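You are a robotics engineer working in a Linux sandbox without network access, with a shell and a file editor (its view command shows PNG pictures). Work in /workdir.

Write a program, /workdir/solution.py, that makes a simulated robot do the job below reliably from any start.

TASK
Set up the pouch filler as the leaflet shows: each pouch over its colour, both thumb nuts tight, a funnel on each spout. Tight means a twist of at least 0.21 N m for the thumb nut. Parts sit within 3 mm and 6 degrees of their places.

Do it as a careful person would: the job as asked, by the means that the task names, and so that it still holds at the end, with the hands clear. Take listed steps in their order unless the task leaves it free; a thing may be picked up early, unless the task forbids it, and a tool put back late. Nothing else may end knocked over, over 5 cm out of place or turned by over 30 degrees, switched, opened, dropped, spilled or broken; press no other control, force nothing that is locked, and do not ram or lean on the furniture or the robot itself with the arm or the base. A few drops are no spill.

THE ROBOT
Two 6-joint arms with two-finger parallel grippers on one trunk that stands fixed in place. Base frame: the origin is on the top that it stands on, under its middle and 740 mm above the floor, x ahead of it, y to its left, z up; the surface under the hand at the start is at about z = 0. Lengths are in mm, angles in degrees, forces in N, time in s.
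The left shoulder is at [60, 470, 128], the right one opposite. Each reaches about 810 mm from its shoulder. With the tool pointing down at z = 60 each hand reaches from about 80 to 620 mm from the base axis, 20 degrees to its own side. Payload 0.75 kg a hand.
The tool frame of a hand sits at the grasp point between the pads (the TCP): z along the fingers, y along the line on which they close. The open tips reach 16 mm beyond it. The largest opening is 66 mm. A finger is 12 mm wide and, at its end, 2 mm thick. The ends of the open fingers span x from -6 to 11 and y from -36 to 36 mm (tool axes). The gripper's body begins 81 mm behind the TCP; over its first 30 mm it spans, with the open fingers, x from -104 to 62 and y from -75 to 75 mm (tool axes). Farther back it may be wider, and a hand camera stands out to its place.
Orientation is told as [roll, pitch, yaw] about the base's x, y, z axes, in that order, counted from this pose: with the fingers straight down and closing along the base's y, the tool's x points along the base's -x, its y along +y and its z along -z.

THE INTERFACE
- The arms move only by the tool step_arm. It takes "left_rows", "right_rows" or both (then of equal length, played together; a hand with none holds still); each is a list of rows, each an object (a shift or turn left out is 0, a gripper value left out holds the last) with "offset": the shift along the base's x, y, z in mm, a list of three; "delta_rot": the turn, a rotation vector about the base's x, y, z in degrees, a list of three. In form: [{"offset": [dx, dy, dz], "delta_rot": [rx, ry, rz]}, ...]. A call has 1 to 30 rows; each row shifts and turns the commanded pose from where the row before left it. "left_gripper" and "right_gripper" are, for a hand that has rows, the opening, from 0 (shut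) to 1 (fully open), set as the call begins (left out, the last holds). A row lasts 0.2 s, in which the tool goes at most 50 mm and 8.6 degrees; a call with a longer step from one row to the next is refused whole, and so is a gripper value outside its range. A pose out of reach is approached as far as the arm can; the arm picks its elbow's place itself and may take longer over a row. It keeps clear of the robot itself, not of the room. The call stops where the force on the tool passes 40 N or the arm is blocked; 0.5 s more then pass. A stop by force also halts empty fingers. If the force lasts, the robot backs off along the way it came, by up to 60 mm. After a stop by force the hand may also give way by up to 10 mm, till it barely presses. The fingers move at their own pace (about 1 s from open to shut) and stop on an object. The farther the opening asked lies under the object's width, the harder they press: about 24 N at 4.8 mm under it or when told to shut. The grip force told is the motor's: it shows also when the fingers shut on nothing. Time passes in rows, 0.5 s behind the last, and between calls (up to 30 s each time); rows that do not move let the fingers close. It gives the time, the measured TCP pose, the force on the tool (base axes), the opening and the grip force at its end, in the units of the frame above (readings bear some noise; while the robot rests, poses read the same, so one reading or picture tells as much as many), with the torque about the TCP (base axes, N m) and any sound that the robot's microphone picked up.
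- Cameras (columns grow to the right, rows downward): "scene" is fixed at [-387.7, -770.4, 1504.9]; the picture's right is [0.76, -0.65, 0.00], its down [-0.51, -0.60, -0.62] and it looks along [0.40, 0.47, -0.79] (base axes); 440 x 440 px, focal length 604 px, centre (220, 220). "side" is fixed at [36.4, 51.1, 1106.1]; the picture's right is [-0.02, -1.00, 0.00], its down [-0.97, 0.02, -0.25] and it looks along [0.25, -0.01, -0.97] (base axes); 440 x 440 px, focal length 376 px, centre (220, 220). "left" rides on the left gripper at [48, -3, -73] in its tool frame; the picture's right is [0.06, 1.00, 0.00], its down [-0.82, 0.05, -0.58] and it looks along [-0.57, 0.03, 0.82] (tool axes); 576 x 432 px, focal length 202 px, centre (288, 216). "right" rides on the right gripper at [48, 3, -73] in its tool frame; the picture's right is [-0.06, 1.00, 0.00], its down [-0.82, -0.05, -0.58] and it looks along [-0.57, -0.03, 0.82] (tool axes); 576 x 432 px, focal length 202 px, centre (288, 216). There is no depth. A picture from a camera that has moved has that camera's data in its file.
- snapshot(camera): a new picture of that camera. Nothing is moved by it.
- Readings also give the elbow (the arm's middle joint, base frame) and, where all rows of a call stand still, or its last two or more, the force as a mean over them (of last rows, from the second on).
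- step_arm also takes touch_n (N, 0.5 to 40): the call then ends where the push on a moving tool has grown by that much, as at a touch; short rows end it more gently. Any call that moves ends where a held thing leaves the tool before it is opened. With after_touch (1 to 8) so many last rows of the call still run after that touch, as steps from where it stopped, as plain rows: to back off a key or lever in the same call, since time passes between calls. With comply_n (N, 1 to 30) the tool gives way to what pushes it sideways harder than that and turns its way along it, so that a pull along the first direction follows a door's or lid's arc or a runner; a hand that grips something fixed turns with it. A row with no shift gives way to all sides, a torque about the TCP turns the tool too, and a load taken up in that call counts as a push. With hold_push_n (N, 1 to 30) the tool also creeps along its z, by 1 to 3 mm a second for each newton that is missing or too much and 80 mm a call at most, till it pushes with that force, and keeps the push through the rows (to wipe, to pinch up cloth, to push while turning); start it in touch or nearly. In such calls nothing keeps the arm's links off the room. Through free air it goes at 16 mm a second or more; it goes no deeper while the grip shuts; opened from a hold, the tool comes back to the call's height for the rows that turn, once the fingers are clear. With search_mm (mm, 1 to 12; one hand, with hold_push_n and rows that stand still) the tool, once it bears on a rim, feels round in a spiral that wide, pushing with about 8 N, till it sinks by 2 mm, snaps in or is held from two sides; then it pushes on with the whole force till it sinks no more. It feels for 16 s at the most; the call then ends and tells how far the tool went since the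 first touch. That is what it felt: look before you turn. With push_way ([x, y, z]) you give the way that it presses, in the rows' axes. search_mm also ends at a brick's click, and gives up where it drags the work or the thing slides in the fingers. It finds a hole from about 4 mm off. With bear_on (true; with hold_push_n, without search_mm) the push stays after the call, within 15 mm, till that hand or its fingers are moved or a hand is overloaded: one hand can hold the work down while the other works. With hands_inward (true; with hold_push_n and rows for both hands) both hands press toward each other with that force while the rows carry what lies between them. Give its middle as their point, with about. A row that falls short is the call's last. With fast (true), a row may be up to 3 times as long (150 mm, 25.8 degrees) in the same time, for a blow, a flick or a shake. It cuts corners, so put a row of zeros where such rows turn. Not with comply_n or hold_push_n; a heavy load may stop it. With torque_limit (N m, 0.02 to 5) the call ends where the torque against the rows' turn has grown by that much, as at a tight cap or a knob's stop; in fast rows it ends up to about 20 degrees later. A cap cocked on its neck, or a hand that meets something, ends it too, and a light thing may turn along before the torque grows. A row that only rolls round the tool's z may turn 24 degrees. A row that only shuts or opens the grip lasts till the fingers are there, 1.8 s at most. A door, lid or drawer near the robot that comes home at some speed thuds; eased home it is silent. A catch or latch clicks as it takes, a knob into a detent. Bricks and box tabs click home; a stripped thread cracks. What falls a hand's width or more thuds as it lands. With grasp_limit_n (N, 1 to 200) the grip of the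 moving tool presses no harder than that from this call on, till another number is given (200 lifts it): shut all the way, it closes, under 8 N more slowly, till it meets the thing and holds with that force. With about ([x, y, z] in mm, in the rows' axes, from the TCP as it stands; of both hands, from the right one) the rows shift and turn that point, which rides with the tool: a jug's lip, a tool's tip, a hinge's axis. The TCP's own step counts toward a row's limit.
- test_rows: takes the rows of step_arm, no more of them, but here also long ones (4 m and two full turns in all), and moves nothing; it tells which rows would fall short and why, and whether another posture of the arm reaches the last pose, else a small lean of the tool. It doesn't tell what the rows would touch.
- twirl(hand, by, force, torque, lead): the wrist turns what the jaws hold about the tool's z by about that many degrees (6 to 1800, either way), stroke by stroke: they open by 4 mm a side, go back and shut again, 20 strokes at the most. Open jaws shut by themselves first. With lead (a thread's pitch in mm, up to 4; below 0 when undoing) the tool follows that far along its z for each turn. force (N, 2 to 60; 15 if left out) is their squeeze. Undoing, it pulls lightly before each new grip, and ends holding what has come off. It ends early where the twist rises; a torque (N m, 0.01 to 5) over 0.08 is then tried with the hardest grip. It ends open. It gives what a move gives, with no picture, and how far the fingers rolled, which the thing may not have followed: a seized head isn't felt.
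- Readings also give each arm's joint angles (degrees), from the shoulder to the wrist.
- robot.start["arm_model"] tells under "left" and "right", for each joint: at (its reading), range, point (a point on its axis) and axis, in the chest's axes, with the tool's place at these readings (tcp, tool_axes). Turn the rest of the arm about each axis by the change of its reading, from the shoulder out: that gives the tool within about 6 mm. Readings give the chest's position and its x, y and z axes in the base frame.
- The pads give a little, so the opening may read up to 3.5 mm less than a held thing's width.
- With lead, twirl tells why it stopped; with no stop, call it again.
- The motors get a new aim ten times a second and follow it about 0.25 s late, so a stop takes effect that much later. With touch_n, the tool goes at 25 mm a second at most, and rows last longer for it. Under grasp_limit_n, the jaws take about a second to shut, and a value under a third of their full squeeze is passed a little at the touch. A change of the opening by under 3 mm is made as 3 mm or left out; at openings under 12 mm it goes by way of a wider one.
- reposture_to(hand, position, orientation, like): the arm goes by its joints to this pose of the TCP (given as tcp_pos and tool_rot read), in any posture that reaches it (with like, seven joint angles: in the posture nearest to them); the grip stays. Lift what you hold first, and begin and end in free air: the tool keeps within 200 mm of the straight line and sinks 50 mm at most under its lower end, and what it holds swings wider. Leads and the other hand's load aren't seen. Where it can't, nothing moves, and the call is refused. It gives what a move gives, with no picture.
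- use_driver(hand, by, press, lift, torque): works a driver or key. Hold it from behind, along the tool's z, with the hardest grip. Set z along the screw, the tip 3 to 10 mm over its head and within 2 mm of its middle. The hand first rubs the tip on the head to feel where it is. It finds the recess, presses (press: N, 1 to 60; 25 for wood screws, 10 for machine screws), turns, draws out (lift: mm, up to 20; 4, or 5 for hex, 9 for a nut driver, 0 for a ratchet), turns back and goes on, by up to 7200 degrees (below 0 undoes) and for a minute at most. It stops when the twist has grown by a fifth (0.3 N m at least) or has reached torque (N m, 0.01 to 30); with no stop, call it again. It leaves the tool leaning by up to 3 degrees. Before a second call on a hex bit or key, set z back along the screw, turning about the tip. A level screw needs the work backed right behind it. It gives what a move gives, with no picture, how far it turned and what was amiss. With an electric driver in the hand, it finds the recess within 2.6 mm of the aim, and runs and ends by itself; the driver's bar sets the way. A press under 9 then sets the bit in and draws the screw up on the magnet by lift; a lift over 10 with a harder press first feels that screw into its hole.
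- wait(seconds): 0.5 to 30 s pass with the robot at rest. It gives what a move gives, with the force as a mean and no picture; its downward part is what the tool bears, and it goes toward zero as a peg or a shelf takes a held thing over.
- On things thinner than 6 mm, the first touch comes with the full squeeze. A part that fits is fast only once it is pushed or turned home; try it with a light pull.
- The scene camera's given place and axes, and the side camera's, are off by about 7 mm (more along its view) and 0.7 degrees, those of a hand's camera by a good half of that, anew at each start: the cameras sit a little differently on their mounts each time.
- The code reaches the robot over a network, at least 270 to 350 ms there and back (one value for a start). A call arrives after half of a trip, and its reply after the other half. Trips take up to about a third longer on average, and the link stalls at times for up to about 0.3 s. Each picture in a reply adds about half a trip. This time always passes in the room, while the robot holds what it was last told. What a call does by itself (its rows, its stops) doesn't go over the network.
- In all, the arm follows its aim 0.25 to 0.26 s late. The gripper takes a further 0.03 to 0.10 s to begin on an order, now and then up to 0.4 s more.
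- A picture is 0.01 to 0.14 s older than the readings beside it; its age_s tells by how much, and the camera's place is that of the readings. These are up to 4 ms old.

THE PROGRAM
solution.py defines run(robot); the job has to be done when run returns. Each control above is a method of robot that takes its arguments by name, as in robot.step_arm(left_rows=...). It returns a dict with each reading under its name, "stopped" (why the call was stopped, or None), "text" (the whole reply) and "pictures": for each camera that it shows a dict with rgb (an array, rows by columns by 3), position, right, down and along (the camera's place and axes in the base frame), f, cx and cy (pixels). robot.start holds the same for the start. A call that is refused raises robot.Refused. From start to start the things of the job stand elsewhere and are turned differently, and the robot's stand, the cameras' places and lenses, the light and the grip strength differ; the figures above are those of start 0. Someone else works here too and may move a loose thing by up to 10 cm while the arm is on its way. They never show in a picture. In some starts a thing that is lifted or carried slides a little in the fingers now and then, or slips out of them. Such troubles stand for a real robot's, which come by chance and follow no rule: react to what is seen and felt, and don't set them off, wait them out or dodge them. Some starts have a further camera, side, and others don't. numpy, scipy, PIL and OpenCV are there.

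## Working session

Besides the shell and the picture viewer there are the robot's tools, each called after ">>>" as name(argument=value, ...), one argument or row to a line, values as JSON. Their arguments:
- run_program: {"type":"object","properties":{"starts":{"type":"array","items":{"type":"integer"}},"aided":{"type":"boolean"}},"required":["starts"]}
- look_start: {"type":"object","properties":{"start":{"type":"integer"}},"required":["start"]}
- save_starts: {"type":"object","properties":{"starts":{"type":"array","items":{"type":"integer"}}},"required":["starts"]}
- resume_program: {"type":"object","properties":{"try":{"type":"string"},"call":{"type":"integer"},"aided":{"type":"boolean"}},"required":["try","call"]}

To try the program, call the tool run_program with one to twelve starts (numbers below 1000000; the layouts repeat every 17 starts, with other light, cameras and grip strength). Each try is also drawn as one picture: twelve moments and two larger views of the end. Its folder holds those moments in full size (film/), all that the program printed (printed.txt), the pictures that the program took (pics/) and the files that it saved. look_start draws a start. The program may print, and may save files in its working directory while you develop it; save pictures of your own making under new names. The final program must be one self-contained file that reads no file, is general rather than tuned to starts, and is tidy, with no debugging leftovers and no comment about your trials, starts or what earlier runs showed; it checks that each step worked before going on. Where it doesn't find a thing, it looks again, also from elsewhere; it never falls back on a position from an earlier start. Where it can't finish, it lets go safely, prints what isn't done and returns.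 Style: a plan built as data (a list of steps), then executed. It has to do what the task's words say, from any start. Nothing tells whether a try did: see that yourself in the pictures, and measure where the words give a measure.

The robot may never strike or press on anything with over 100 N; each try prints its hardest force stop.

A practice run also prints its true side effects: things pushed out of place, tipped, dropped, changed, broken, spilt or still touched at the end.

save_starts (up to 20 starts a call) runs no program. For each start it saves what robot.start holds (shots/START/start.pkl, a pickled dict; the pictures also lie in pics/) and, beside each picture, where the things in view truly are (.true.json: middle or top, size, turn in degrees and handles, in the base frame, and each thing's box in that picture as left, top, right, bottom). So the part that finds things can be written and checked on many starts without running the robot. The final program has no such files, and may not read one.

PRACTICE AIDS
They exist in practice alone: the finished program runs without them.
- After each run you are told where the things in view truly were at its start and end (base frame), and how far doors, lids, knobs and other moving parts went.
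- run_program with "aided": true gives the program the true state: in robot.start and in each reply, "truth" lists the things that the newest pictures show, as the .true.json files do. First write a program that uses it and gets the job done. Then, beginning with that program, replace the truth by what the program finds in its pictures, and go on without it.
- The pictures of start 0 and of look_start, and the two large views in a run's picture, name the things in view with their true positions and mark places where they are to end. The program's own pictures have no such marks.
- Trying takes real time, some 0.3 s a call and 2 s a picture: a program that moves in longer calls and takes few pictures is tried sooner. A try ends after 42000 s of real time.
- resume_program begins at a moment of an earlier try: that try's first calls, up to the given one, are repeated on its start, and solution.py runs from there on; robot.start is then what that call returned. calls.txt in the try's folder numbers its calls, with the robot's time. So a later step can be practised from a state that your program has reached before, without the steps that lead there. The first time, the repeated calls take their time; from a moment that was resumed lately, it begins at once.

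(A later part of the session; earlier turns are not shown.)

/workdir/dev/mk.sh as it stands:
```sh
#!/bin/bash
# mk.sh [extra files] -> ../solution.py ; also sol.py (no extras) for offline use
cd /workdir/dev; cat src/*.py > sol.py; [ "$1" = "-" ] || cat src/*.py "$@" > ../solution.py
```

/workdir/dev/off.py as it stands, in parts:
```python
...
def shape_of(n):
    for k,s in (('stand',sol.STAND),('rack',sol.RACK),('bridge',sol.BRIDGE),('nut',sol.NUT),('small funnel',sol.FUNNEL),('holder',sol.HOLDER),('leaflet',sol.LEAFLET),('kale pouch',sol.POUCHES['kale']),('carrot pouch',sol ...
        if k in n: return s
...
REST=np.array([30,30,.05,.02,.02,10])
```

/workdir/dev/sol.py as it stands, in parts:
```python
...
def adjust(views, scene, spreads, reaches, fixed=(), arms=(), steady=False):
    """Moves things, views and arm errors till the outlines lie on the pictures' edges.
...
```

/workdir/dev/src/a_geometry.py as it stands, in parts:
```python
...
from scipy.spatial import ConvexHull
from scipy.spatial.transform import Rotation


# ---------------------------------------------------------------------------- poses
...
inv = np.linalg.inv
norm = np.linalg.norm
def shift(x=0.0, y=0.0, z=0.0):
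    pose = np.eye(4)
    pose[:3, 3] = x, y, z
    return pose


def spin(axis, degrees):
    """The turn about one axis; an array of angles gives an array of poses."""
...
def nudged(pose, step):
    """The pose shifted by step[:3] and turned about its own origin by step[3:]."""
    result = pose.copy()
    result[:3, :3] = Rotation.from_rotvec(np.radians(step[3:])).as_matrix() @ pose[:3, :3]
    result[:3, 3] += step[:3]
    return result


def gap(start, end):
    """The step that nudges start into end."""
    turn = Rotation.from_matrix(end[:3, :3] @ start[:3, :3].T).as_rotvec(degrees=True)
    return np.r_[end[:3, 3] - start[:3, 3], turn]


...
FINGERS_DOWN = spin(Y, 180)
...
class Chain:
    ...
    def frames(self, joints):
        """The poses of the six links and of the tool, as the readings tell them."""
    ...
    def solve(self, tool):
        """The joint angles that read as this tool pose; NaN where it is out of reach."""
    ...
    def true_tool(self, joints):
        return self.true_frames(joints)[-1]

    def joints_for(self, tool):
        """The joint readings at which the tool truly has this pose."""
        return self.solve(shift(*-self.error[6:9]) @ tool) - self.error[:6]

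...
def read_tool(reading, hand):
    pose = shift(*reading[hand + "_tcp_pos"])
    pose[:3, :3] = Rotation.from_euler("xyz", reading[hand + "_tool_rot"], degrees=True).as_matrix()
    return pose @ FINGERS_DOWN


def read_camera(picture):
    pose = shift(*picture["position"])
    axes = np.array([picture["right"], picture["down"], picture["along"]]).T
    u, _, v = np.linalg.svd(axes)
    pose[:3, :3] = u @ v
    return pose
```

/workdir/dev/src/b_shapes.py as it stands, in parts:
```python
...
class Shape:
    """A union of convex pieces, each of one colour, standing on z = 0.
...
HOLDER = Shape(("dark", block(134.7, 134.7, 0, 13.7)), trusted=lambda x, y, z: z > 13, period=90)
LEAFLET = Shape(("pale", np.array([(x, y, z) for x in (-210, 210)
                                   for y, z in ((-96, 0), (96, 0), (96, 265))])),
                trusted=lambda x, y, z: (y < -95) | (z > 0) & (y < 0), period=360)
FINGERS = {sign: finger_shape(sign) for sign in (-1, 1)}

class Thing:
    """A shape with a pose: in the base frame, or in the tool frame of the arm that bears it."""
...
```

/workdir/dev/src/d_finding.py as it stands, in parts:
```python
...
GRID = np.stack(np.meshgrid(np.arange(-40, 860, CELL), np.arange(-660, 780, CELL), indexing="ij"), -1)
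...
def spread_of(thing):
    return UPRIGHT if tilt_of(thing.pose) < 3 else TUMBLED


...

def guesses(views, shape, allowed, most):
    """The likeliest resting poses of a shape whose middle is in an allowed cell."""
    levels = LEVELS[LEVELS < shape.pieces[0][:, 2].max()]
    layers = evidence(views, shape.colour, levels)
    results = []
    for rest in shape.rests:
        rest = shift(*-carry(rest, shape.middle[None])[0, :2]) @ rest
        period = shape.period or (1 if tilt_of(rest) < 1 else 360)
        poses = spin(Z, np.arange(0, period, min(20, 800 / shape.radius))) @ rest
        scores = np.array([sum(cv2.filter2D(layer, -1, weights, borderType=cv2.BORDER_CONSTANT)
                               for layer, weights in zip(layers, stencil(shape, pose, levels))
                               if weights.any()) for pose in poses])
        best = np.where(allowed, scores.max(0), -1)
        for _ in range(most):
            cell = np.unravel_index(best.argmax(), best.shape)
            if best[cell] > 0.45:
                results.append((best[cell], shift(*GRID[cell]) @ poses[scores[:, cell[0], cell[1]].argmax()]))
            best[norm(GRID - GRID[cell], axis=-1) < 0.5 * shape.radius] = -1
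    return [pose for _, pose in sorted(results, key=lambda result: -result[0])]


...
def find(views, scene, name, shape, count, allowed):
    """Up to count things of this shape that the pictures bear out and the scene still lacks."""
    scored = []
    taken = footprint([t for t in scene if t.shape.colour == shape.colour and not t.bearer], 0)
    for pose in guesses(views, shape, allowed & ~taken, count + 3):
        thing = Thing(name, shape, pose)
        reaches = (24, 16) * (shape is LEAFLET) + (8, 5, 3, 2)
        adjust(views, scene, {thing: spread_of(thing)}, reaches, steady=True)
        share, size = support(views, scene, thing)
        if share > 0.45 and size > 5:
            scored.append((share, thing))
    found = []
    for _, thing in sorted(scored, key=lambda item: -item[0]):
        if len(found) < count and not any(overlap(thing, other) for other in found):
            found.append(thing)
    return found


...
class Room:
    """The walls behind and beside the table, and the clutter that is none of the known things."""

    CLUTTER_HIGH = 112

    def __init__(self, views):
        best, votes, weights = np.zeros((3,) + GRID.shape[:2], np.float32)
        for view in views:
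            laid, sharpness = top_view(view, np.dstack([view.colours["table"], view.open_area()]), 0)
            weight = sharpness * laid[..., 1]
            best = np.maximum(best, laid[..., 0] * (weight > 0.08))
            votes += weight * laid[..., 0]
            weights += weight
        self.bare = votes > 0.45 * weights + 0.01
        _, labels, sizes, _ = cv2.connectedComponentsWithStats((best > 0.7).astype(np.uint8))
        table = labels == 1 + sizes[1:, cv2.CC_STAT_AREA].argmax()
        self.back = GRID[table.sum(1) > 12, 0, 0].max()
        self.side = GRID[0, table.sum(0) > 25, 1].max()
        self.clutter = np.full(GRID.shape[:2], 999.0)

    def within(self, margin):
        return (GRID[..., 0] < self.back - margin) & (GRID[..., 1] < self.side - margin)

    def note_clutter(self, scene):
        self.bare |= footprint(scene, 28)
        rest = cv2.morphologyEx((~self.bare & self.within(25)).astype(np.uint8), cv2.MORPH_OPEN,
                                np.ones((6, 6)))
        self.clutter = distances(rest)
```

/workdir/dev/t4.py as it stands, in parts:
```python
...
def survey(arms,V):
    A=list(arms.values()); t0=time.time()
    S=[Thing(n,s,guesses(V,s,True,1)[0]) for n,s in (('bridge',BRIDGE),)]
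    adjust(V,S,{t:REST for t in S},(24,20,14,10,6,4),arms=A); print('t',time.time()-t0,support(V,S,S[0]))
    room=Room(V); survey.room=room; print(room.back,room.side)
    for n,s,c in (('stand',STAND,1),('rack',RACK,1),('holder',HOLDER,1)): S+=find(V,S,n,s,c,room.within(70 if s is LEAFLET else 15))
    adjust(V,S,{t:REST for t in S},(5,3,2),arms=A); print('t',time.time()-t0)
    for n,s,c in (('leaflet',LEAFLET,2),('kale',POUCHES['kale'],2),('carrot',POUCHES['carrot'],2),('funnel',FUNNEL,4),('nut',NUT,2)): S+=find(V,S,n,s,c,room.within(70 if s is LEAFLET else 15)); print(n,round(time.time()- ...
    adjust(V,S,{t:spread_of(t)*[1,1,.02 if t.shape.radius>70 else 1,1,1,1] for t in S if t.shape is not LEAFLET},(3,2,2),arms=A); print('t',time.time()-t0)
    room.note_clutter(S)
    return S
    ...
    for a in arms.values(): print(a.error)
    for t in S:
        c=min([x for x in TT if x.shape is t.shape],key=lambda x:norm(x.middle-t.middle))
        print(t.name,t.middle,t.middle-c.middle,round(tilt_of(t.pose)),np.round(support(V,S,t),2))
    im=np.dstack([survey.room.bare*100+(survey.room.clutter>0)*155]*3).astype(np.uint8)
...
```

View /workdir/v/a.png

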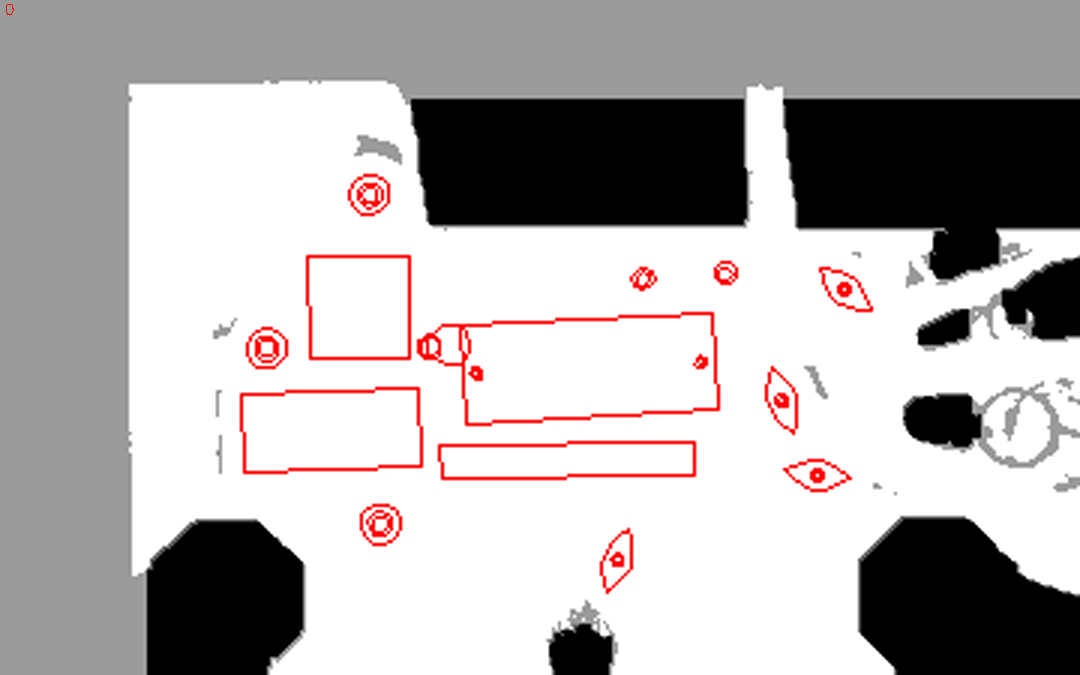

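```bash
cd /workdir/dev; python3 - <<'E'
s=open('src/b_shapes.py').read()
a=s.index("LEAFLET = Shape"); b=s.index("FINGERS = {")
s=s[:a]+s[b:]
open('src/b_shapes.py','w').write(s)
s=open('src/a_geometry.py').read()
s=s.replace("from scipy.spatial.transform import Rotation\n","from scipy.spatial.transform import Rotation\nfrom scipy.stats import siegelslopes\n")
open('src/a_geometry.py','w').write(s)
s=open('src/d_finding.py').read()
s=s.replace("""        reaches = (24, 16) * (shape is LEAFLET) + (8, 5, 3, 2)
        adjust(views, scene, {thing: spread_of(thing)}, reaches, steady=True)""","""        adjust(views, scene, {thing: spread_of(thing)}, (8, 5, 3, 2), steady=True)""")
s=s.replace("def guesses(views, shape, allowed, most):","def guesses(views, shape, allowed, most, least=0.4):").replace("if best[cell] > 0.45:","if best[cell] > least:")
s=s.replace('''    """The walls behind and beside the table, and the clutter that is none of the known things."""

    CLUTTER_HIGH = 112
''','''    """The walls behind and beside the table, the leaflets before them, and unknown clutter."""

    CLUTTER_HIGH, LEAFLET_HIGH, LEAFLET_DEEP = 112, 265, 193
''')
s=s.replace('''        self.clutter = np.full(GRID.shape[:2], 999.0)
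''','''        self.clutter = np.full(GRID.shape[:2], 999.0)
        self.leaflets = list(self.find_leaflets(table))

    def find_leaflets(self, table):
        """A leaflet leans back from where the table ends well short of the wall."""
        ys, ends = GRID[0, :, 1], np.where(table, GRID[..., 0], 0).max(0)
        short = (ends < self.back - 90) & (ends > self.back - 300)
        for columns in np.split(np.arange(len(ys)), np.flatnonzero(np.diff(short)) + 1):
            if short[columns[0]] and len(columns) > 20:
                slope, foot = siegelslopes(ends[columns], ys[columns])
                corners = [(foot + slope * y + x, y, z) for y in ys[columns[[0, -1]]] + (-8, 8) for x, z
                           in ((0, 0), (self.LEAFLET_DEEP, 0), (self.LEAFLET_DEEP, self.LEAFLET_HIGH))]
                yield Thing("leaflet", Shape(("pale", np.array(corners))), np.eye(4))
''')
open('src/d_finding.py','w').write(s)
s=open('off.py').read().replace("('leaflet',sol.LEAFLET),",""); open('off.py','w').write(s)
s=open('t4.py').read().replace("guesses(V,s,True,1)","guesses(V,s,True,1,-1)").replace("('leaflet',LEAFLET,2),","").replace("70 if s is LEAFLET else 15","15").replace("print(room.back,room.side)","print(room.back,room.side); S+=room.leaflets").replace("t.shape is not LEAFLET","t.name!='leaflet'").replace("{t:REST for t in S},(5","{t:REST for t in S if t.name!='leaflet'},(5").replace("    for t in S:\n        c=min","    for t in S:\n        if t.name=='leaflet': print(t.shape.corners[[0,3]].ravel()); continue\n        c=min")
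open('t4.py','w').write(s)
E
cat > src/f_motion.py <<'E'


# --------------------------------------------------------------------------- moving

class Trouble(Exception):
    """A step did not go as planned and has to be taken up afresh."""


class Arm(Chain):
    """Moves one arm. aim is the pose that it was last told, in terms of its readings."""

    PLAY = np.array([0.3, 1.2, 0.35, 0.25, 0.3, 0.25])

    def __init__(self, robot, hand):
        self.robot, self.hand, self.reading = robot, hand, robot.start
        self.aim = read_tool(robot.start, hand)
        super().__init__(1 if hand == "left" else -1,
                         inv(self.aim) @ read_camera(robot.start["pictures"][hand]))
        self.heading = np.zeros(6)
        self.slip = np.zeros(6)
        self.tone = None

    @property
    def joints(self):
        return self.solve(read_tool(self.reading, self.hand))

    @property
    def tool(self):
        return nudged(self.true_tool(self.joints), self.slip)

    @property
    def opening(self):
        return self.reading[self.hand + "_gripper_width"]

    def play(self, poses, opening=None, **options):
        """Plays the poses as rows; tells whether all of them ran."""
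        if opening is not None:
            options[self.hand + "_gripper"] = float(np.clip(opening / 66, 0, 1))
        for first in range(0, len(poses), 30):
            part = [self.aim, *poses[first:first + 30]]
            steps = [gap(a, b).tolist() for a, b in zip(part, part[1:])]
            rows = [{"offset": step[:3], "delta_rot": step[3:]} for step in steps]
            self.reading = self.robot.step_arm(**{self.hand + "_rows": rows}, **options)
            if self.reading["stopped"]:
                self.aim = read_tool(self.reading, self.hand)
                return False
            self.aim = part[-1]
        return True

    def steer(self, waypoints, pace=40.0, rest=0, **options):
        """Moves the aim through joint waypoints at up to pace mm a row, easing in and out."""
        path = np.array([self.solve(self.aim), *waypoints])
        fine = np.concatenate([np.linspace(a, b, 25) for a, b in zip(path, path[1:])])
        tools = self.frames(fine)[-1]
        turns = Rotation.from_matrix(tools[1:, :3, :3] @ tools[:-1, :3, :3].transpose(0, 2, 1)).magnitude()
        rows = np.maximum(norm(np.diff(tools[:, :3, 3], axis=0), axis=1) / pace, np.degrees(turns) / 7)
        done = np.r_[0, np.cumsum(rows + 1e-9)]
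        count = int(done[-1]) + 1
        marks = np.cumsum([0.4] + [1] * count + [0.4]) if count > 1 else np.ones(1)
        joints = np.array([np.interp(marks / marks[-1] * done[-1], done, q) for q in fine.T]).T
        last = path[-1] - path[-2]
        self.heading = np.where(abs(last) > 0.02, np.sign(last), self.heading)
        poses = list(self.frames(joints)[-1])
        return self.play(poses + poses[-1:] * rest, **options)

    def reach(self, goal, pace=12.0, **options):
        """A short move to a true tool pose that makes up for the joints' lag and play."""
        change = self.joints_for(nudged(goal, -self.slip)) - self.joints
        if np.isnan(change).any():
            raise Trouble("a pose is out of reach")
        change[abs(change) < 0.1 * self.PLAY] = 0
        change += self.PLAY * np.sign(change) * (np.sign(change) != self.heading)
        return self.steer([self.solve(self.aim) + change], pace, rest=1, **options)

    def grip(self, opening, **options):
        self.play([self.aim] * 2, opening, **options)

    def forget_aim(self):
        """Sets the aim anew after a control that moves it by itself."""
        self.aim = read_tool(self.reading, self.hand)
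        self.reading = self.robot.reposture_to(
            hand=self.hand, position=self.reading[self.hand + "_tcp_pos"],
            orientation=self.reading[self.hand + "_tool_rot"], like=self.reading[self.hand + "_joint angles"])

    def picture(self):
        return self.robot.snapshot(camera=self.hand)["pictures"][self.hand]


def hand_pose(x, y, z, yaw=0.0, tilt=0.0, bearing=0.0):
    """Fingers down, turned by yaw, then tilted so that they point toward the bearing."""
    return shift(x, y, z) @ spin(Z, bearing) @ spin(Y, -tilt) @ spin(Z, yaw - bearing) @ FINGERS_DOWN


PARK = (330, 400, 300, 0, 0, 0)
SURVEY = [(330, 300, 300, -20, 0, 0), (330, 140, 260, 0, 0, 0), (410, 200, 300, 0, 25, 0),
          (400, 380, 300, 60, 15, 40), (360, 370, 320, 95, 0, 0), (330, 200, 230, 60, 20, 10),
          (190, 160, 300, 0, 0, 0), (340, 60, 240, -45, 35, -70), (260, 110, 280, -90, 0, 0),
          (220, 190, 280, -185, 0, 0), (400, 150, 260, -150, 15, -120), (390, 330, 300, -90, 0, 0)]


def own_side(arm, station):
    return hand_pose(*np.multiply(station, (1, arm.side, 1, arm.side, 1, arm.side)))
E
cat > harness.py <<'E'


import pickle as _pk, time as _time, traceback as _tb
np.set_printoptions(precision=2,suppress=True,linewidth=170)
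class Logged:
    def __init__(s,robot):
        s._r=robot; s.start=robot.start; s.Refused=robot.Refused; s.log=[('start',{},robot.start)]; s.truth={}
    def __getattr__(s,n):
        f=getattr(s._r,n)
        def g(**k):
            try: r=f(**k)
            except s.Refused as e:
                s.log.append((n,k,str(e))); raise
            s.log.append((n,k,r))
            if r.get('truth'): s.truth=r['truth']
            return r
        return g
_run=run
def run(robot):
    r=Logged(robot); globals()['LOG']=r
    try: _run(r)
    except Exception: print(_tb.format_exc()[-1500:])
    finally: _pk.dump(r.log,open('log.pkl','wb'))
E
cat > exp5.py <<'E'


def run(robot):
    L,R=Arm(robot,'left'),Arm(robot,'right')
    for a in (L,R):
        a.forget_aim(); print(a.reading['text'][:60].replace('\n',' '),gap(a.aim,read_tool(a.reading,a.hand)))
        a.steer([a.solve(own_side(a,PARK))])
    for a in (L,R):
        for st in SURVEY:
            ok=a.steer([a.solve(own_side(a,st))],rest=1); a.picture()
            if not ok: print('stop',st,a.reading['stopped'])
        a.steer([a.solve(own_side(a,PARK))])
    rng=np.random.default_rng(0)
    for a,st in ((L,(360,150,200,0,0,0)),(L,(360,0,200,-90,25,-90)),(L,(360,-85,220,-90,40,-90)),(R,(360,150,200,0,0,0)),(R,(360,-80,200,-60,35,-60))):
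      for k in range(2):
        g=shift(*rng.normal(0,15,2),0)@own_side(a,st)
        a.steer([a.solve(shift(*rng.normal(0,40,2),70)@g)]); a.steer([a.solve(shift(z=40)@g)],rest=1)
        out=[gap(shift(z=40)@g,a.tool)]
        for z in (28,18,10,4,0,0,0):
            a.reach(shift(z=z)@g); out.append(gap(shift(z=z)@g,a.tool))
        out=np.array(out); print(a.hand[0],'xy',norm(out[:,:2],axis=1).round(1),'z',out[:,2].round(1),'rot',norm(out[:,3:],axis=1).round(1))
      a.steer([a.solve(own_side(a,PARK))])
E
./mk.sh exp5.py harness.py; python3 t4.py 007_start11 | cut -c1-90 | tail -17
```

```text
[-0.83  0.08 -0.24  1.68  1.96 -6.46  0.75 -0.33  0.57 -3.61 -3.19  1.73 -0.26  0.16 -0.19
bridge [238.67 -12.28   4.99] [-1.33 -0.28 -0.01] 0 [  0.96 968.43]
[ 544. -668.    0.  544. -288.    0.]
[ 552. -228.    0.  552.  212.    0.]
stand [377.16 -10.75  70.51] [-0.84 -0.75  0.31] 0 [  0.96 847.87]
rack [202.99 280.36  20.02] [-0.01  0.36 -0.13] 0 [  0.99 478.52]
holder [448.14 294.16   7.05] [ 0.14 -0.84  0.2 ] 0 [  0.95 290.47]
kale [ 330.97 -261.     59.93] [-3.03 -1.    0.88] 0 [  0.83 473.27]
kale [ 125.86 -130.03   58.78] [-2.14  0.97 -0.27] 0 [  0.72 375.73]
carrot [ 441.23 -295.59   59.7 ] [-2.77 -1.59  0.65] 0 [  0.74 416.71]
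carrot [ 110.17 -344.92   59.34] [-3.83  0.08  0.29] 0 [  0.71 341.87]
funnel [406.05 252.39  33.91] [ 0.05 -0.61  0.76] 0 [  0.92 204.74]
funnel [630.43 286.94  29.73] [ 0.43 -2.06  1.58] 0 [  0.86 175.94]
funnel [418.31 429.22  28.63] [ 1.31 -0.78  0.48] 0 [  0.83 238.23]
funnel [327.14 457.68  28.43] [ 1.14 -0.32  0.28] 0 [  0.81 201.66]
nut [494.93 141.56  10.08] [-0.07 -1.44  0.48] 0 [  0.96 154.12]
nut [136.46  74.97   9.24] [-0.54  0.97 -0.36] 0 [  0.93 134.1 ]
```

>>> run_program(
  starts=[0,2,13],
  aided=true,
)

```text
start 0: the program ran to its end; ended at 216 s after 130 calls; force stops 0; side effects: none; picture: runs/008_start0/film.png
truly, at the start (base frame, mm): filling stand middle [368.0, 49.0, 71.0], turned -89.0 degrees; pouch rack middle [294.0, 376.0, 20.0], turned -96.0 degrees; blue bridge middle [245.0, 27.0, 5.0], turned -89.0 degrees; empty kale pouch middle [123.0, 65.0, 60.0], turned 15.0 degrees; small funnel middle [459.0, 458.0, 28.0], turned 87.0 degrees; empty kale pouch middle [454.0, -312.0, 60.0], turned -89.0 degrees; small funnel middle [671.0, 289.0, 28.0], turned -48.0 degrees; empty carrot pouch middle [150.0, -306.0, 60.0], turned 144.0 degrees; small funnel middle [146.0, 266.0, 28.0], turned -176.0 degrees; empty carrot pouch middle [335.0, -225.0, 60.0], turned -176.0 degrees; small funnel middle [618.0, 440.0, 28.0], turned -162.0 degrees; thumb nut middle [171.0, 170.0, 10.0], turned -46.0 degrees; thumb nut middle [477.0, 207.0, 10.0], turned 76.0 degrees; leaflet middle [611.0, 10.0, 133.0], turned -90.0 degrees; funnel holder middle [448.0, 345.0, 7.0], turned -90.0 degrees; pusher middle [398.0, -405.0, 39.0], turned -90.0 degrees
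truly, at the end (base frame, mm): filling stand middle [368.0, 49.0, 71.0], turned -89.0 degrees; pouch rack middle [294.0, 376.0, 20.0], turned -96.0 degrees; blue bridge middle [245.0, 27.0, 5.0], turned -89.0 degrees; empty kale pouch middle [123.0, 65.0, 60.0], turned 15.0 degrees; small funnel middle [459.0, 458.0, 28.0], turned 87.0 degrees; empty kale pouch middle [454.0, -312.0, 60.0], turned -89.0 degrees; small funnel middle [671.0, 289.0, 28.0], turned -48.0 degrees; empty carrot pouch middle [150.0, -306.0, 60.0], turned 144.0 degrees; small funnel middle [146.0, 266.0, 28.0], turned -176.0 degrees; empty carrot pouch middle [335.0, -225.0, 60.0], turned -176.0 degrees; small funnel middle [618.0, 440.0, 28.0], turned -162.0 degrees; thumb nut middle [171.0, 170.0, 10.0], turned -46.0 degrees; thumb nut middle [477.0, 207.0, 10.0], turned 76.0 degrees; pusher middle [398.0, -405.0, 39.0], turned -90.0 degrees; auger middle [288.0, -410.0, 49.0], turned -90.0 degrees; wiper cage middle [283.0, -525.0, 36.0], turned -90.0 degrees
  0.2 -0.  -0. ]
time: 4.4 left_tcp_pos: [333.9, 399.3, 294.0] left_tool_rot: [ 0.1  0.2 -4.  -0.4  0.2  0. ]
l xy [1.3 1.1 0.6 1.  0.7 0.4 1.1 0.4] z [-13.8  -0.5  -0.3  -0.    2.3  -0.   -1.1  -1. ] rot [2.2 0.3 0.1 0.4 0.1 0.4 0.4 0.1]
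l xy [3.8 0.8 1.7 0.8 0.3 0.9 0.9 0.9] z [-13.6   0.1   0.6  -0.2   1.8  -0.5  -0.6  -1. ] rot [1.9 0.2 0.1 0.6 0.3 0.4 0.2 0.2]
l xy [3.2 2.8 1.2 0.8 0.7 0.9 1.8 0.7] z [-5.1 -5.7  0.7  0.7 -0.1 -0.2  1.1  2.2] rot [0.9 0.8 0.1 0.1 0.2 0.3 0.3 0.3]
l xy [2.4 1.2 1.5 2.5 0.3 1.  1.  1.1] z [-20.6   0.6   3.4  -2.3   1.4   0.4  -0.3   0.1] rot [2.5 0.2 0.1 0.1 0.3 0.2 0.1 0.1]
l xy [1.3 1.8 0.7 0.7 0.6 0.6 0.4 0.9] z [-8.7 -6.3 -0.8  3.7 -3.3  0.7  0.3 -0.1] rot [1.1 0.8 0.3 0.1 0.2 0.2 0.2 0.4]
l xy [1.6 1.7 0.3 1.4 0.6 0.3 0.7 0.6] z [-10.    0.8  -4.5  -0.1   3.6   0.4  -4.8  -0.2] rot [1.2 0.2 0.7 0.5 0.6 0.5 0.6 0.3]
r xy [3.2 1.7 0.2 0.2 0.4 0.3 0.2 1.1] z [-6.2 -0.1 -0.6  1.2  0.2  2.3  0.2 -1.8] rot [1.2 0.2 0.5 0.5 0.1 0.1 0.1 0.7]
r xy [3.1 1.9 0.4 0.8 0.1 0.7 0.8 0.5] z [-7.5  0.1  0.3  0.8 -0.7 -0.7 -0.4  1.2] rot [1.3 0.3 0.3 0.2 0.2 0.2 0.1 0.2]
  r = _umath_linalg.det(a, signature=signature)
Traceback (most recent call last):
  File "solution.py", line 796, in run
    try: _run(r)
         ~~~~^^^
  File "solution.py", line 770, in run
    a.steer([a.solve(shift(*rng.normal(0,40,2),70)@g)]); a.steer([a.solve(shift(z=40)@g)],rest=1)
    ~~~~~~~^^^^^^^^^^^^^^^^^^^^^^^^^^^^^^^^^^^^^^^^^^^^
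  File "solution.py", line 706, in steer
    turns = Rotation.from_matrix(tools[1:, :3, :3] @ tools[:-1, :3, :3].transpose(0, 2, 1)).magnitude()
            ~~~~~~~~~~~~~~~~~~~~^^^^^^^^^^^^^^^^^^^^^^^^^^^^^^^^^^^^^^^^^^^^^^^^^^^^^^^^^^^
  File "scipy/spatial/transform/_rotation.pyx", line 1159, in scipy.spatial.transform._rotation.Rotation.from_matrix
numpy.linalg.LinAlgError: SVD did not converge

start 2: the program ran to its end; ended at 209 s after 130 calls; force stops 0; side effects: none; picture: runs/008_start2/film.png
truly, at the start (base frame, mm): filling stand middle [369.0, -7.0, 71.0], turned -88.0 degrees; pouch rack middle [283.0, 312.0, 20.0], turned -84.0 degrees; blue bridge middle [256.0, -24.0, 5.0], turned -92.0 degrees; empty kale pouch middle [122.0, -85.0, 60.0], turned 122.0 degrees; small funnel middle [168.0, 194.0, 28.0], turned -93.0 degrees; empty kale pouch middle [235.0, -330.0, 60.0], turned -133.0 degrees; small funnel middle [420.0, 425.0, 28.0], turned -38.0 degrees; empty carrot pouch middle [411.0, -323.0, 60.0], turned 55.0 degrees; small funnel middle [377.0, 198.0, 21.0], turned 155.0 degrees; empty carrot pouch middle [453.0, -232.0, 60.0], turned -175.0 degrees; small funnel middle [493.0, 155.0, 28.0], turned 53.0 degrees; thumb nut middle [108.0, 16.0, 10.0], turned -15.0 degrees; thumb nut middle [486.0, -20.0, 10.0], turned 127.0 degrees; funnel holder middle [461.0, 292.0, 7.0], turned -94.0 degrees; pusher middle [398.0, -455.0, 39.0], turned -90.0 degrees; auger middle [288.0, -460.0, 49.0], turned -90.0 degrees
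truly, at the end (base frame, mm): filling stand middle [369.0, -7.0, 71.0], turned -88.0 degrees; pouch rack middle [283.0, 312.0, 20.0], turned -84.0 degrees; blue bridge middle [256.0, -24.0, 5.0], turned -92.0 degrees; empty kale pouch middle [122.0, -85.0, 60.0], turned 122.0 degrees; small funnel middle [168.0, 194.0, 28.0], turned -93.0 degrees; empty kale pouch middle [235.0, -330.0, 60.0], turned -133.0 degrees; small funnel middle [420.0, 425.0, 28.0], turned -38.0 degrees; empty carrot pouch middle [411.0, -323.0, 60.0], turned 55.0 degrees; small funnel middle [377.0, 198.0, 21.0], turned 155.0 degrees; empty carrot pouch middle [453.0, -232.0, 60.0], turned -175.0 degrees; small funnel middle [493.0, 155.0, 28.0], turned 53.0 degrees; thumb nut middle [108.0, 16.0, 10.0], turned -15.0 degrees; thumb nut middle [486.0, -20.0, 10.0], turned 127.0 degrees; pusher middle [398.0, -455.0, 39.0], turned -90.0 degrees; auger middle [288.0, -460.0, 49.0], turned -90.0 degrees; beaker middle [488.0, -465.0, 50.0], turned -90.0 degrees
  0.3  0.1 -0. ]
time: 4.3 left_tcp_pos: [333.4, 398.2, 294.7] left_tool_rot: [ 0.4  0.1 -2.3 -0.2  0.2  0. ]
l xy [1.9 2.5 0.7 0.4 0.3 0.6 0.7 0.8] z [-14.3   0.4   0.1  -0.6  -0.    0.9   0.9  -0.6] rot [2.1 0.2 0.2 0.2 0.4 0.3 0.2 0.3]
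l xy [2.1 1.3 1.2 0.9 0.1 0.3 0.6 0.2] z [-13.8  -0.2   0.8   0.2  -0.2   0.8   0.9  -0.8] rot [1.8 0.5 0.4 0.2 0.1 0.2 0.3 0.2]
l xy [1.2 1.6 0.4 0.8 1.5 1.1 0.5 0.5] z [-5.5 -5.4  0.8 -0.1  1.8 -0.3 -0.4 -0.3] rot [1.  0.5 0.5 0.6 0.1 0.4 0.2 0.2]
l xy [1.8 0.4 0.8 0.6 0.2 1.2 1.2 1.7] z [-20.6   0.1   1.3   0.7   0.9  -1.6   0.5   0.5] rot [2.3 0.2 0.1 0.3 0.1 0.1 0.2 0.4]
l xy [1.7 1.1 0.6 0.1 0.9 1.  0.5 0.6] z [-9.4 -5.6 -0.4  1.7 -1.6  2.3  2.3 -1.3] rot [1.5 0.5 0.4 0.4 0.3 0.3 0.3 0.2]
l xy [2.  2.7 0.7 0.7 0.3 0.5 1.3 0.5] z [-10.   -4.4   0.1   0.3  -0.2   0.1   0.2   2.1] rot [1.7 0.3 0.4 0.3 0.4 0.3 0.4 0.3]
r xy [3.6 2.5 0.3 1.4 0.6 0.9 1.3 0.3] z [-6.9  0.2  0.1  0.4  1.  -2.5 -0.4  0.4] rot [1.6 0.5 0.2 0.2 0.1 0.1 0.5 0.1]
r xy [3.  1.6 0.4 0.2 0.7 0.8 1.3 0.2] z [-6.9  0.3  0.8  3.5  1.4 -0.  -0.1  0. ] rot [1.5 0.4 0.3 0.3 0.1 0.1 0.2 0.3]
  r = _umath_linalg.det(a, signature=signature)
Traceback (most recent call last):
  File "solution.py", line 796, in run
    try: _run(r)
         ~~~~^^^
  File "solution.py", line 770, in run
    a.steer([a.solve(shift(*rng.normal(0,40,2),70)@g)]); a.steer([a.solve(shift(z=40)@g)],rest=1)
    ~~~~~~~^^^^^^^^^^^^^^^^^^^^^^^^^^^^^^^^^^^^^^^^^^^^
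  File "solution.py", line 706, in steer
    turns = Rotation.from_matrix(tools[1:, :3, :3] @ tools[:-1, :3, :3].transpose(0, 2, 1)).magnitude()
            ~~~~~~~~~~~~~~~~~~~~^^^^^^^^^^^^^^^^^^^^^^^^^^^^^^^^^^^^^^^^^^^^^^^^^^^^^^^^^^^
  File "scipy/spatial/transform/_rotation.pyx", line 1159, in scipy.spatial.transform._rotation.Rotation.from_matrix
numpy.linalg.LinAlgError: SVD did not converge

start 13: the program ran to its end; ended at 213 s after 130 calls; force stops 0; side effects: none; picture: runs/008_start13/film.png
truly, at the start (base frame, mm): filling stand middle [351.0, -16.0, 71.0], turned -92.0 degrees; pouch rack middle [193.0, 275.0, 20.0], turned 175.0 degrees; blue bridge middle [227.0, 26.0, 5.0], turned -94.0 degrees; empty kale pouch middle [476.0, -137.0, 60.0], turned 124.0 degrees; small funnel middle [411.0, 367.0, 33.0], turned -84.0 degrees; empty kale pouch middle [439.0, -308.0, 60.0], turned -7.0 degrees; small funnel middle [564.0, 441.0, 20.0], turned 132.0 degrees; empty carrot pouch middle [167.0, -246.0, 60.0], turned 40.0 degrees; small funnel middle [305.0, 393.0, 28.0], turned 19.0 degrees; empty carrot pouch middle [364.0, -228.0, 60.0], turned 2.0 degrees; small funnel middle [597.0, 265.0, 28.0], turned -77.0 degrees; thumb nut middle [502.0, 16.0, 10.0], turned -90.0 degrees; thumb nut middle [482.0, 82.0, 10.0], turned 74.0 degrees; funnel holder middle [457.0, 330.0, 7.0], turned -84.0 degrees; leaflet middle [635.0, -19.0, 133.0], turned -89.0 degrees; pusher middle [398.0, -455.0, 39.0], turned -90.0 degrees
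truly, at the end (base frame, mm): filling stand middle [351.0, -16.0, 71.0], turned -92.0 degrees; pouch rack middle [193.0, 275.0, 20.0], turned 175.0 degrees; blue bridge middle [227.0, 26.0, 5.0], turned -94.0 degrees; empty kale pouch middle [476.0, -137.0, 60.0], turned 124.0 degrees; small funnel middle [411.0, 367.0, 33.0], turned -84.0 degrees; empty kale pouch middle [439.0, -308.0, 60.0], turned -7.0 degrees; small funnel middle [564.0, 441.0, 20.0], turned 132.0 degrees; empty carrot pouch middle [167.0, -246.0, 60.0], turned 40.0 degrees; small funnel middle [305.0, 393.0, 28.0], turned 19.0 degrees; empty carrot pouch middle [364.0, -228.0, 60.0], turned 2.0 degrees; small funnel middle [597.0, 265.0, 28.0], turned -77.0 degrees; thumb nut middle [502.0, 16.0, 10.0], turned -90.0 degrees; thumb nut middle [482.0, 82.0, 10.0], turned 74.0 degrees; pusher middle [398.0, -455.0, 39.0], turned -90.0 degrees; auger middle [288.0, -460.0, 49.0], turned -90.0 degrees; beaker middle [488.0, -465.0, 50.0], turned -90.0 degrees
.2 -0. ]
time: 4.7 left_tcp_pos: [332.6, 398.2, 296.0] left_tool_rot: [ 0.   0.3 -1.8 -0.2  0.2  0. ]
l xy [3.5 1.1 0.7 0.9 0.5 0.6 0.9 0.6] z [-12.7   0.    0.1   0.8   1.   -1.6  -1.5  -1.2] rot [2.3 0.5 0.4 0.3 0.2 0.3 0.3 0.2]
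l xy [3.9 0.5 2.2 0.2 0.8 1.4 1.5 0.2] z [-12.4   0.7   0.3   1.5  -1.2   0.1  -0.2  -1.3] rot [1.8 0.3 0.2 0.3 0.4 0.3 0.3 0.2]
l xy [2.5 2.7 0.6 0.6 0.7 2.5 2.4 0.7] z [-2.7 -5.9 -0.7 -0.1  1.4  1.8  1.4 -1.2] rot [0.9 0.6 0.2 0.1 0.5 0.4 0.1 0.3]
l xy [1.2 0.7 0.2 0.9 1.5 0.8 1.4 2.4] z [-20.5   1.   -0.   -0.4   2.9   2.5  -2.   -1.3] rot [2.3 0.3 0.3 0.4 0.4 0.3 0.4 0.5]
l xy [3.  1.6 0.6 1.6 1.3 0.6 2.2 1.1] z [-10.2  -4.   -0.    0.6   0.2   0.4  -1.1   1. ] rot [1.5 0.3 0.2 0.3 0.3 0.3 0.5 0.1]
l xy [2.4 3.3 0.3 2.8 3.1 1.5 0.4 0.7] z [-11.    0.4  -2.4   1.6  -1.1   1.    1.3  -1.4] rot [1.5 0.3 0.3 0.1 0.1 0.3 0.2 0.3]
r xy [2.7 1.8 1.6 1.4 0.6 0.6 0.3 0.7] z [-7.8  1.   0.6  2.  -1.1  1.7 -1.1 -1.5] rot [1.4 0.3 0.4 0.3 0.3 0.1 0.2 0.2]
r xy [3.5 1.7 0.7 0.7 1.2 1.3 0.9 1. ] z [-7.4  2.4 -1.6  1.2  0.6  0.6  0.2 -0.1] rot [1.1 0.4 0.4 0.1 0.3 0.4 0.  0.2]
  r = _umath_linalg.det(a, signature=signature)
Traceback (most recent call last):
  File "solution.py", line 796, in run
    try: _run(r)
         ~~~~^^^
  File "solution.py", line 770, in run
    a.steer([a.solve(shift(*rng.normal(0,40,2),70)@g)]); a.steer([a.solve(shift(z=40)@g)],rest=1)
    ~~~~~~~^^^^^^^^^^^^^^^^^^^^^^^^^^^^^^^^^^^^^^^^^^^^
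  File "solution.py", line 706, in steer
    turns = Rotation.from_matrix(tools[1:, :3, :3] @ tools[:-1, :3, :3].transpose(0, 2, 1)).magnitude()
            ~~~~~~~~~~~~~~~~~~~~^^^^^^^^^^^^^^^^^^^^^^^^^^^^^^^^^^^^^^^^^^^^^^^^^^^^^^^^^^^
  File "scipy/spatial/transform/_rotation.pyx", line 1159, in scipy.spatial.transform._rotation.Rotation.from_matrix
numpy.linalg.LinAlgError: SVD did not converge
```

```bash
cd /workdir/dev; ls; wc -l src/*.py; cat mk.sh; cat harness.py; cat src/a_geometry.py
```

```text
P.json
ba1.py
base0.py
err1.py
err2.py
err3.py
exp1.py
exp2.py
exp3.py
exp4.py
exp5.py
fing1.py
fit0.py
fr1.py
fr2.py
harness.py
kin0.py
mk.sh
mont.py
off.py
shp.py
shp2.py
sol.py
src
t1.py
t2.py
t3.py
t4.py
t5.py
  141 src/a_geometry.py
  144 src/b_shapes.py
  216 src/c_vision.py
  150 src/d_finding.py
  102 src/f_motion.py
  753 total
#!/bin/bash
# mk.sh [extra files] -> ../solution.py ; also sol.py (no extras) for offline use
cd /workdir/dev; cat src/*.py > sol.py; [ "$1" = "-" ] || cat src/*.py "$@" > ../solution.py


import pickle as _pk, time as _time, traceback as _tb
np.set_printoptions(precision=2,suppress=True,linewidth=170)
class Logged:
    def __init__(s,robot):
        s._r=robot; s.start=robot.start; s.Refused=robot.Refused; s.log=[('start',{},robot.start)]; s.truth={}
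    def __getattr__(s,n):
        f=getattr(s._r,n)
        def g(**k):
            try: r=f(**k)
            except s.Refused as e:
                s.log.append((n,k,str(e))); raise
            s.log.append((n,k,r))
            if r.get('truth'): s.truth=r['truth']
            return r
        return g
_run=run
def run(robot):
    r=Logged(robot); globals()['LOG']=r
    try: _run(r)
    except Exception: print(_tb.format_exc()[-1500:])
    finally: _pk.dump(r.log,open('log.pkl','wb'))
"""Sets up the pouch filler: rack, pouches, bridge, thumb nuts and funnels.

Both hand cameras first survey the table. One fit of the things' outlines to all these
pictures gives the things' poses and the errors of the arms' readings. The job is then
a list of steps, each of which picks one part, seats it and checks the result in new
pictures. Lengths are in mm, angles in degrees; poses are 4 x 4 matrices.
"""
import itertools
from collections import namedtuple

import cv2
import numpy as np
from scipy.spatial import ConvexHull
from scipy.spatial.transform import Rotation
from scipy.stats import siegelslopes


# ---------------------------------------------------------------------------- poses

X, Y, Z = 0, 1, 2
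UP = np.array([0.0, 0.0, 1.0])
inv = np.linalg.inv
norm = np.linalg.norm


def shift(x=0.0, y=0.0, z=0.0):
    pose = np.eye(4)
    pose[:3, 3] = x, y, z
    return pose


def spin(axis, degrees):
    """The turn about one axis; an array of angles gives an array of poses."""
    angle = np.radians(degrees)
    pose = np.zeros(np.shape(angle) + (4, 4)) + np.eye(4)
    i, j = (axis + 1) % 3, (axis + 2) % 3
    pose[..., i, i] = pose[..., j, j] = np.cos(angle)
    pose[..., j, i], pose[..., i, j] = np.sin(angle), -np.sin(angle)
    return pose


def carry(pose, points):
    return points @ np.swapaxes(pose[..., :3, :3], -1, -2) + pose[..., None, :3, 3]


def nudged(pose, step):
    """The pose shifted by step[:3] and turned about its own origin by step[3:]."""
    result = pose.copy()
    result[:3, :3] = Rotation.from_rotvec(np.radians(step[3:])).as_matrix() @ pose[:3, :3]
    result[:3, 3] += step[:3]
    return result


def gap(start, end):
    """The step that nudges start into end."""
    turn = Rotation.from_matrix(end[:3, :3] @ start[:3, :3].T).as_rotvec(degrees=True)
    return np.r_[end[:3, 3] - start[:3, 3], turn]


def tilt_of(pose):
    return np.degrees(np.arccos(np.clip(pose[2, 2], -1, 1)))


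def unit(vectors):
    return vectors / (norm(vectors, axis=-1, keepdims=True) + 1e-12)


# ----------------------------------------------------------------------- kinematics

UPPER_ARM, ELBOW_OFFSET, FOREARM, HAND = 300.0, 59.55, 300.0, 199.8
FINGERS_DOWN = spin(Y, 180)
JOINT_LOW = np.array([-170, -95, 35, -130, 12, -168])
JOINT_HIGH = np.array([170, 64, 168, 130, 120, 168])


class Chain:
    """One arm's kinematics, with the errors of its readings and of its camera's mount.

    error holds six joint offsets, the shoulder's shift and the mount's shift and turn.
    """

    SPREAD = np.array([1, 1, 1, 3, 2, 3, 3, 3, 3, 5, 5, 5, 0.5, 0.5, 0.5])

    def __init__(self, side, mount):
        self.side = side
        self.shoulder = np.array([60.0, 470.0 * side, 128.0])
        self.signs = np.array([-side, 1, 1, -side, 1, -side])
        self.given_mount = mount
        self.error = np.zeros(15)

    def frames(self, joints):
        """The poses of the six links and of the tool, as the readings tell them."""
        q = np.moveaxis(joints * self.signs, -1, 0)
        links = [shift(*self.shoulder) @ spin(Z, q[0]), spin(Y, q[1]),
                 shift(ELBOW_OFFSET, 0, UPPER_ARM) @ spin(Y, q[2] - 90),
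                 shift(FOREARM) @ spin(X, q[3]), spin(Y, q[4]), spin(X, q[5]),
                 shift(HAND) @ spin(Y, 90)]
        return list(itertools.accumulate(links, np.matmul))

    def solve(self, tool):
        """The joint angles that read as this tool pose; NaN where it is out of reach."""
        x, y, z = np.moveaxis(tool[..., :3, 3] - HAND * tool[..., :3, 2] - self.shoulder, -1, 0)
        reach, upper = np.hypot(x, y), np.hypot(UPPER_ARM, ELBOW_OFFSET)
        crank = np.arctan2(ELBOW_OFFSET, UPPER_ARM)
        cosine = (reach**2 + z**2 - upper**2 - FOREARM**2) / (2 * upper * FOREARM)
        bend = np.arccos(np.where(abs(cosine) <= 1, cosine, np.nan))
        lean = np.arctan2(reach, z) - np.arctan2(FOREARM * np.sin(bend), upper + FOREARM * cosine)
        arm = np.degrees([np.arctan2(y, x), lean - crank, bend + crank])
        m = spin(Y, 90 - arm[1] - arm[2]) @ spin(Z, -arm[0]) @ tool @ spin(Y, -90)
        wrist = np.degrees([np.arctan2(m[..., 1, 0], -m[..., 2, 0]),
                            np.arccos(np.clip(m[..., 0, 0], -1, 1)),
                            np.arctan2(m[..., 0, 1], m[..., 0, 2])])
        return np.moveaxis(np.concatenate([arm, wrist]), 0, -1) * self.signs

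    def true_frames(self, joints):
        return [shift(*self.error[6:9]) @ f for f in self.frames(joints + self.error[:6])]

    def true_tool(self, joints):
        return self.true_frames(joints)[-1]

    def joints_for(self, tool):
        """The joint readings at which the tool truly has this pose."""
        return self.solve(shift(*-self.error[6:9]) @ tool) - self.error[:6]

    @property
    def mount(self):
        return nudged(self.given_mount, self.error[9:])


def read_tool(reading, hand):
    pose = shift(*reading[hand + "_tcp_pos"])
    pose[:3, :3] = Rotation.from_euler("xyz", reading[hand + "_tool_rot"], degrees=True).as_matrix()
    return pose @ FINGERS_DOWN


def read_camera(picture):
    pose = shift(*picture["position"])
    axes = np.array([picture["right"], picture["down"], picture["along"]]).T
    u, _, v = np.linalg.svd(axes)
    pose[:3, :3] = u @ v
    return pose
```

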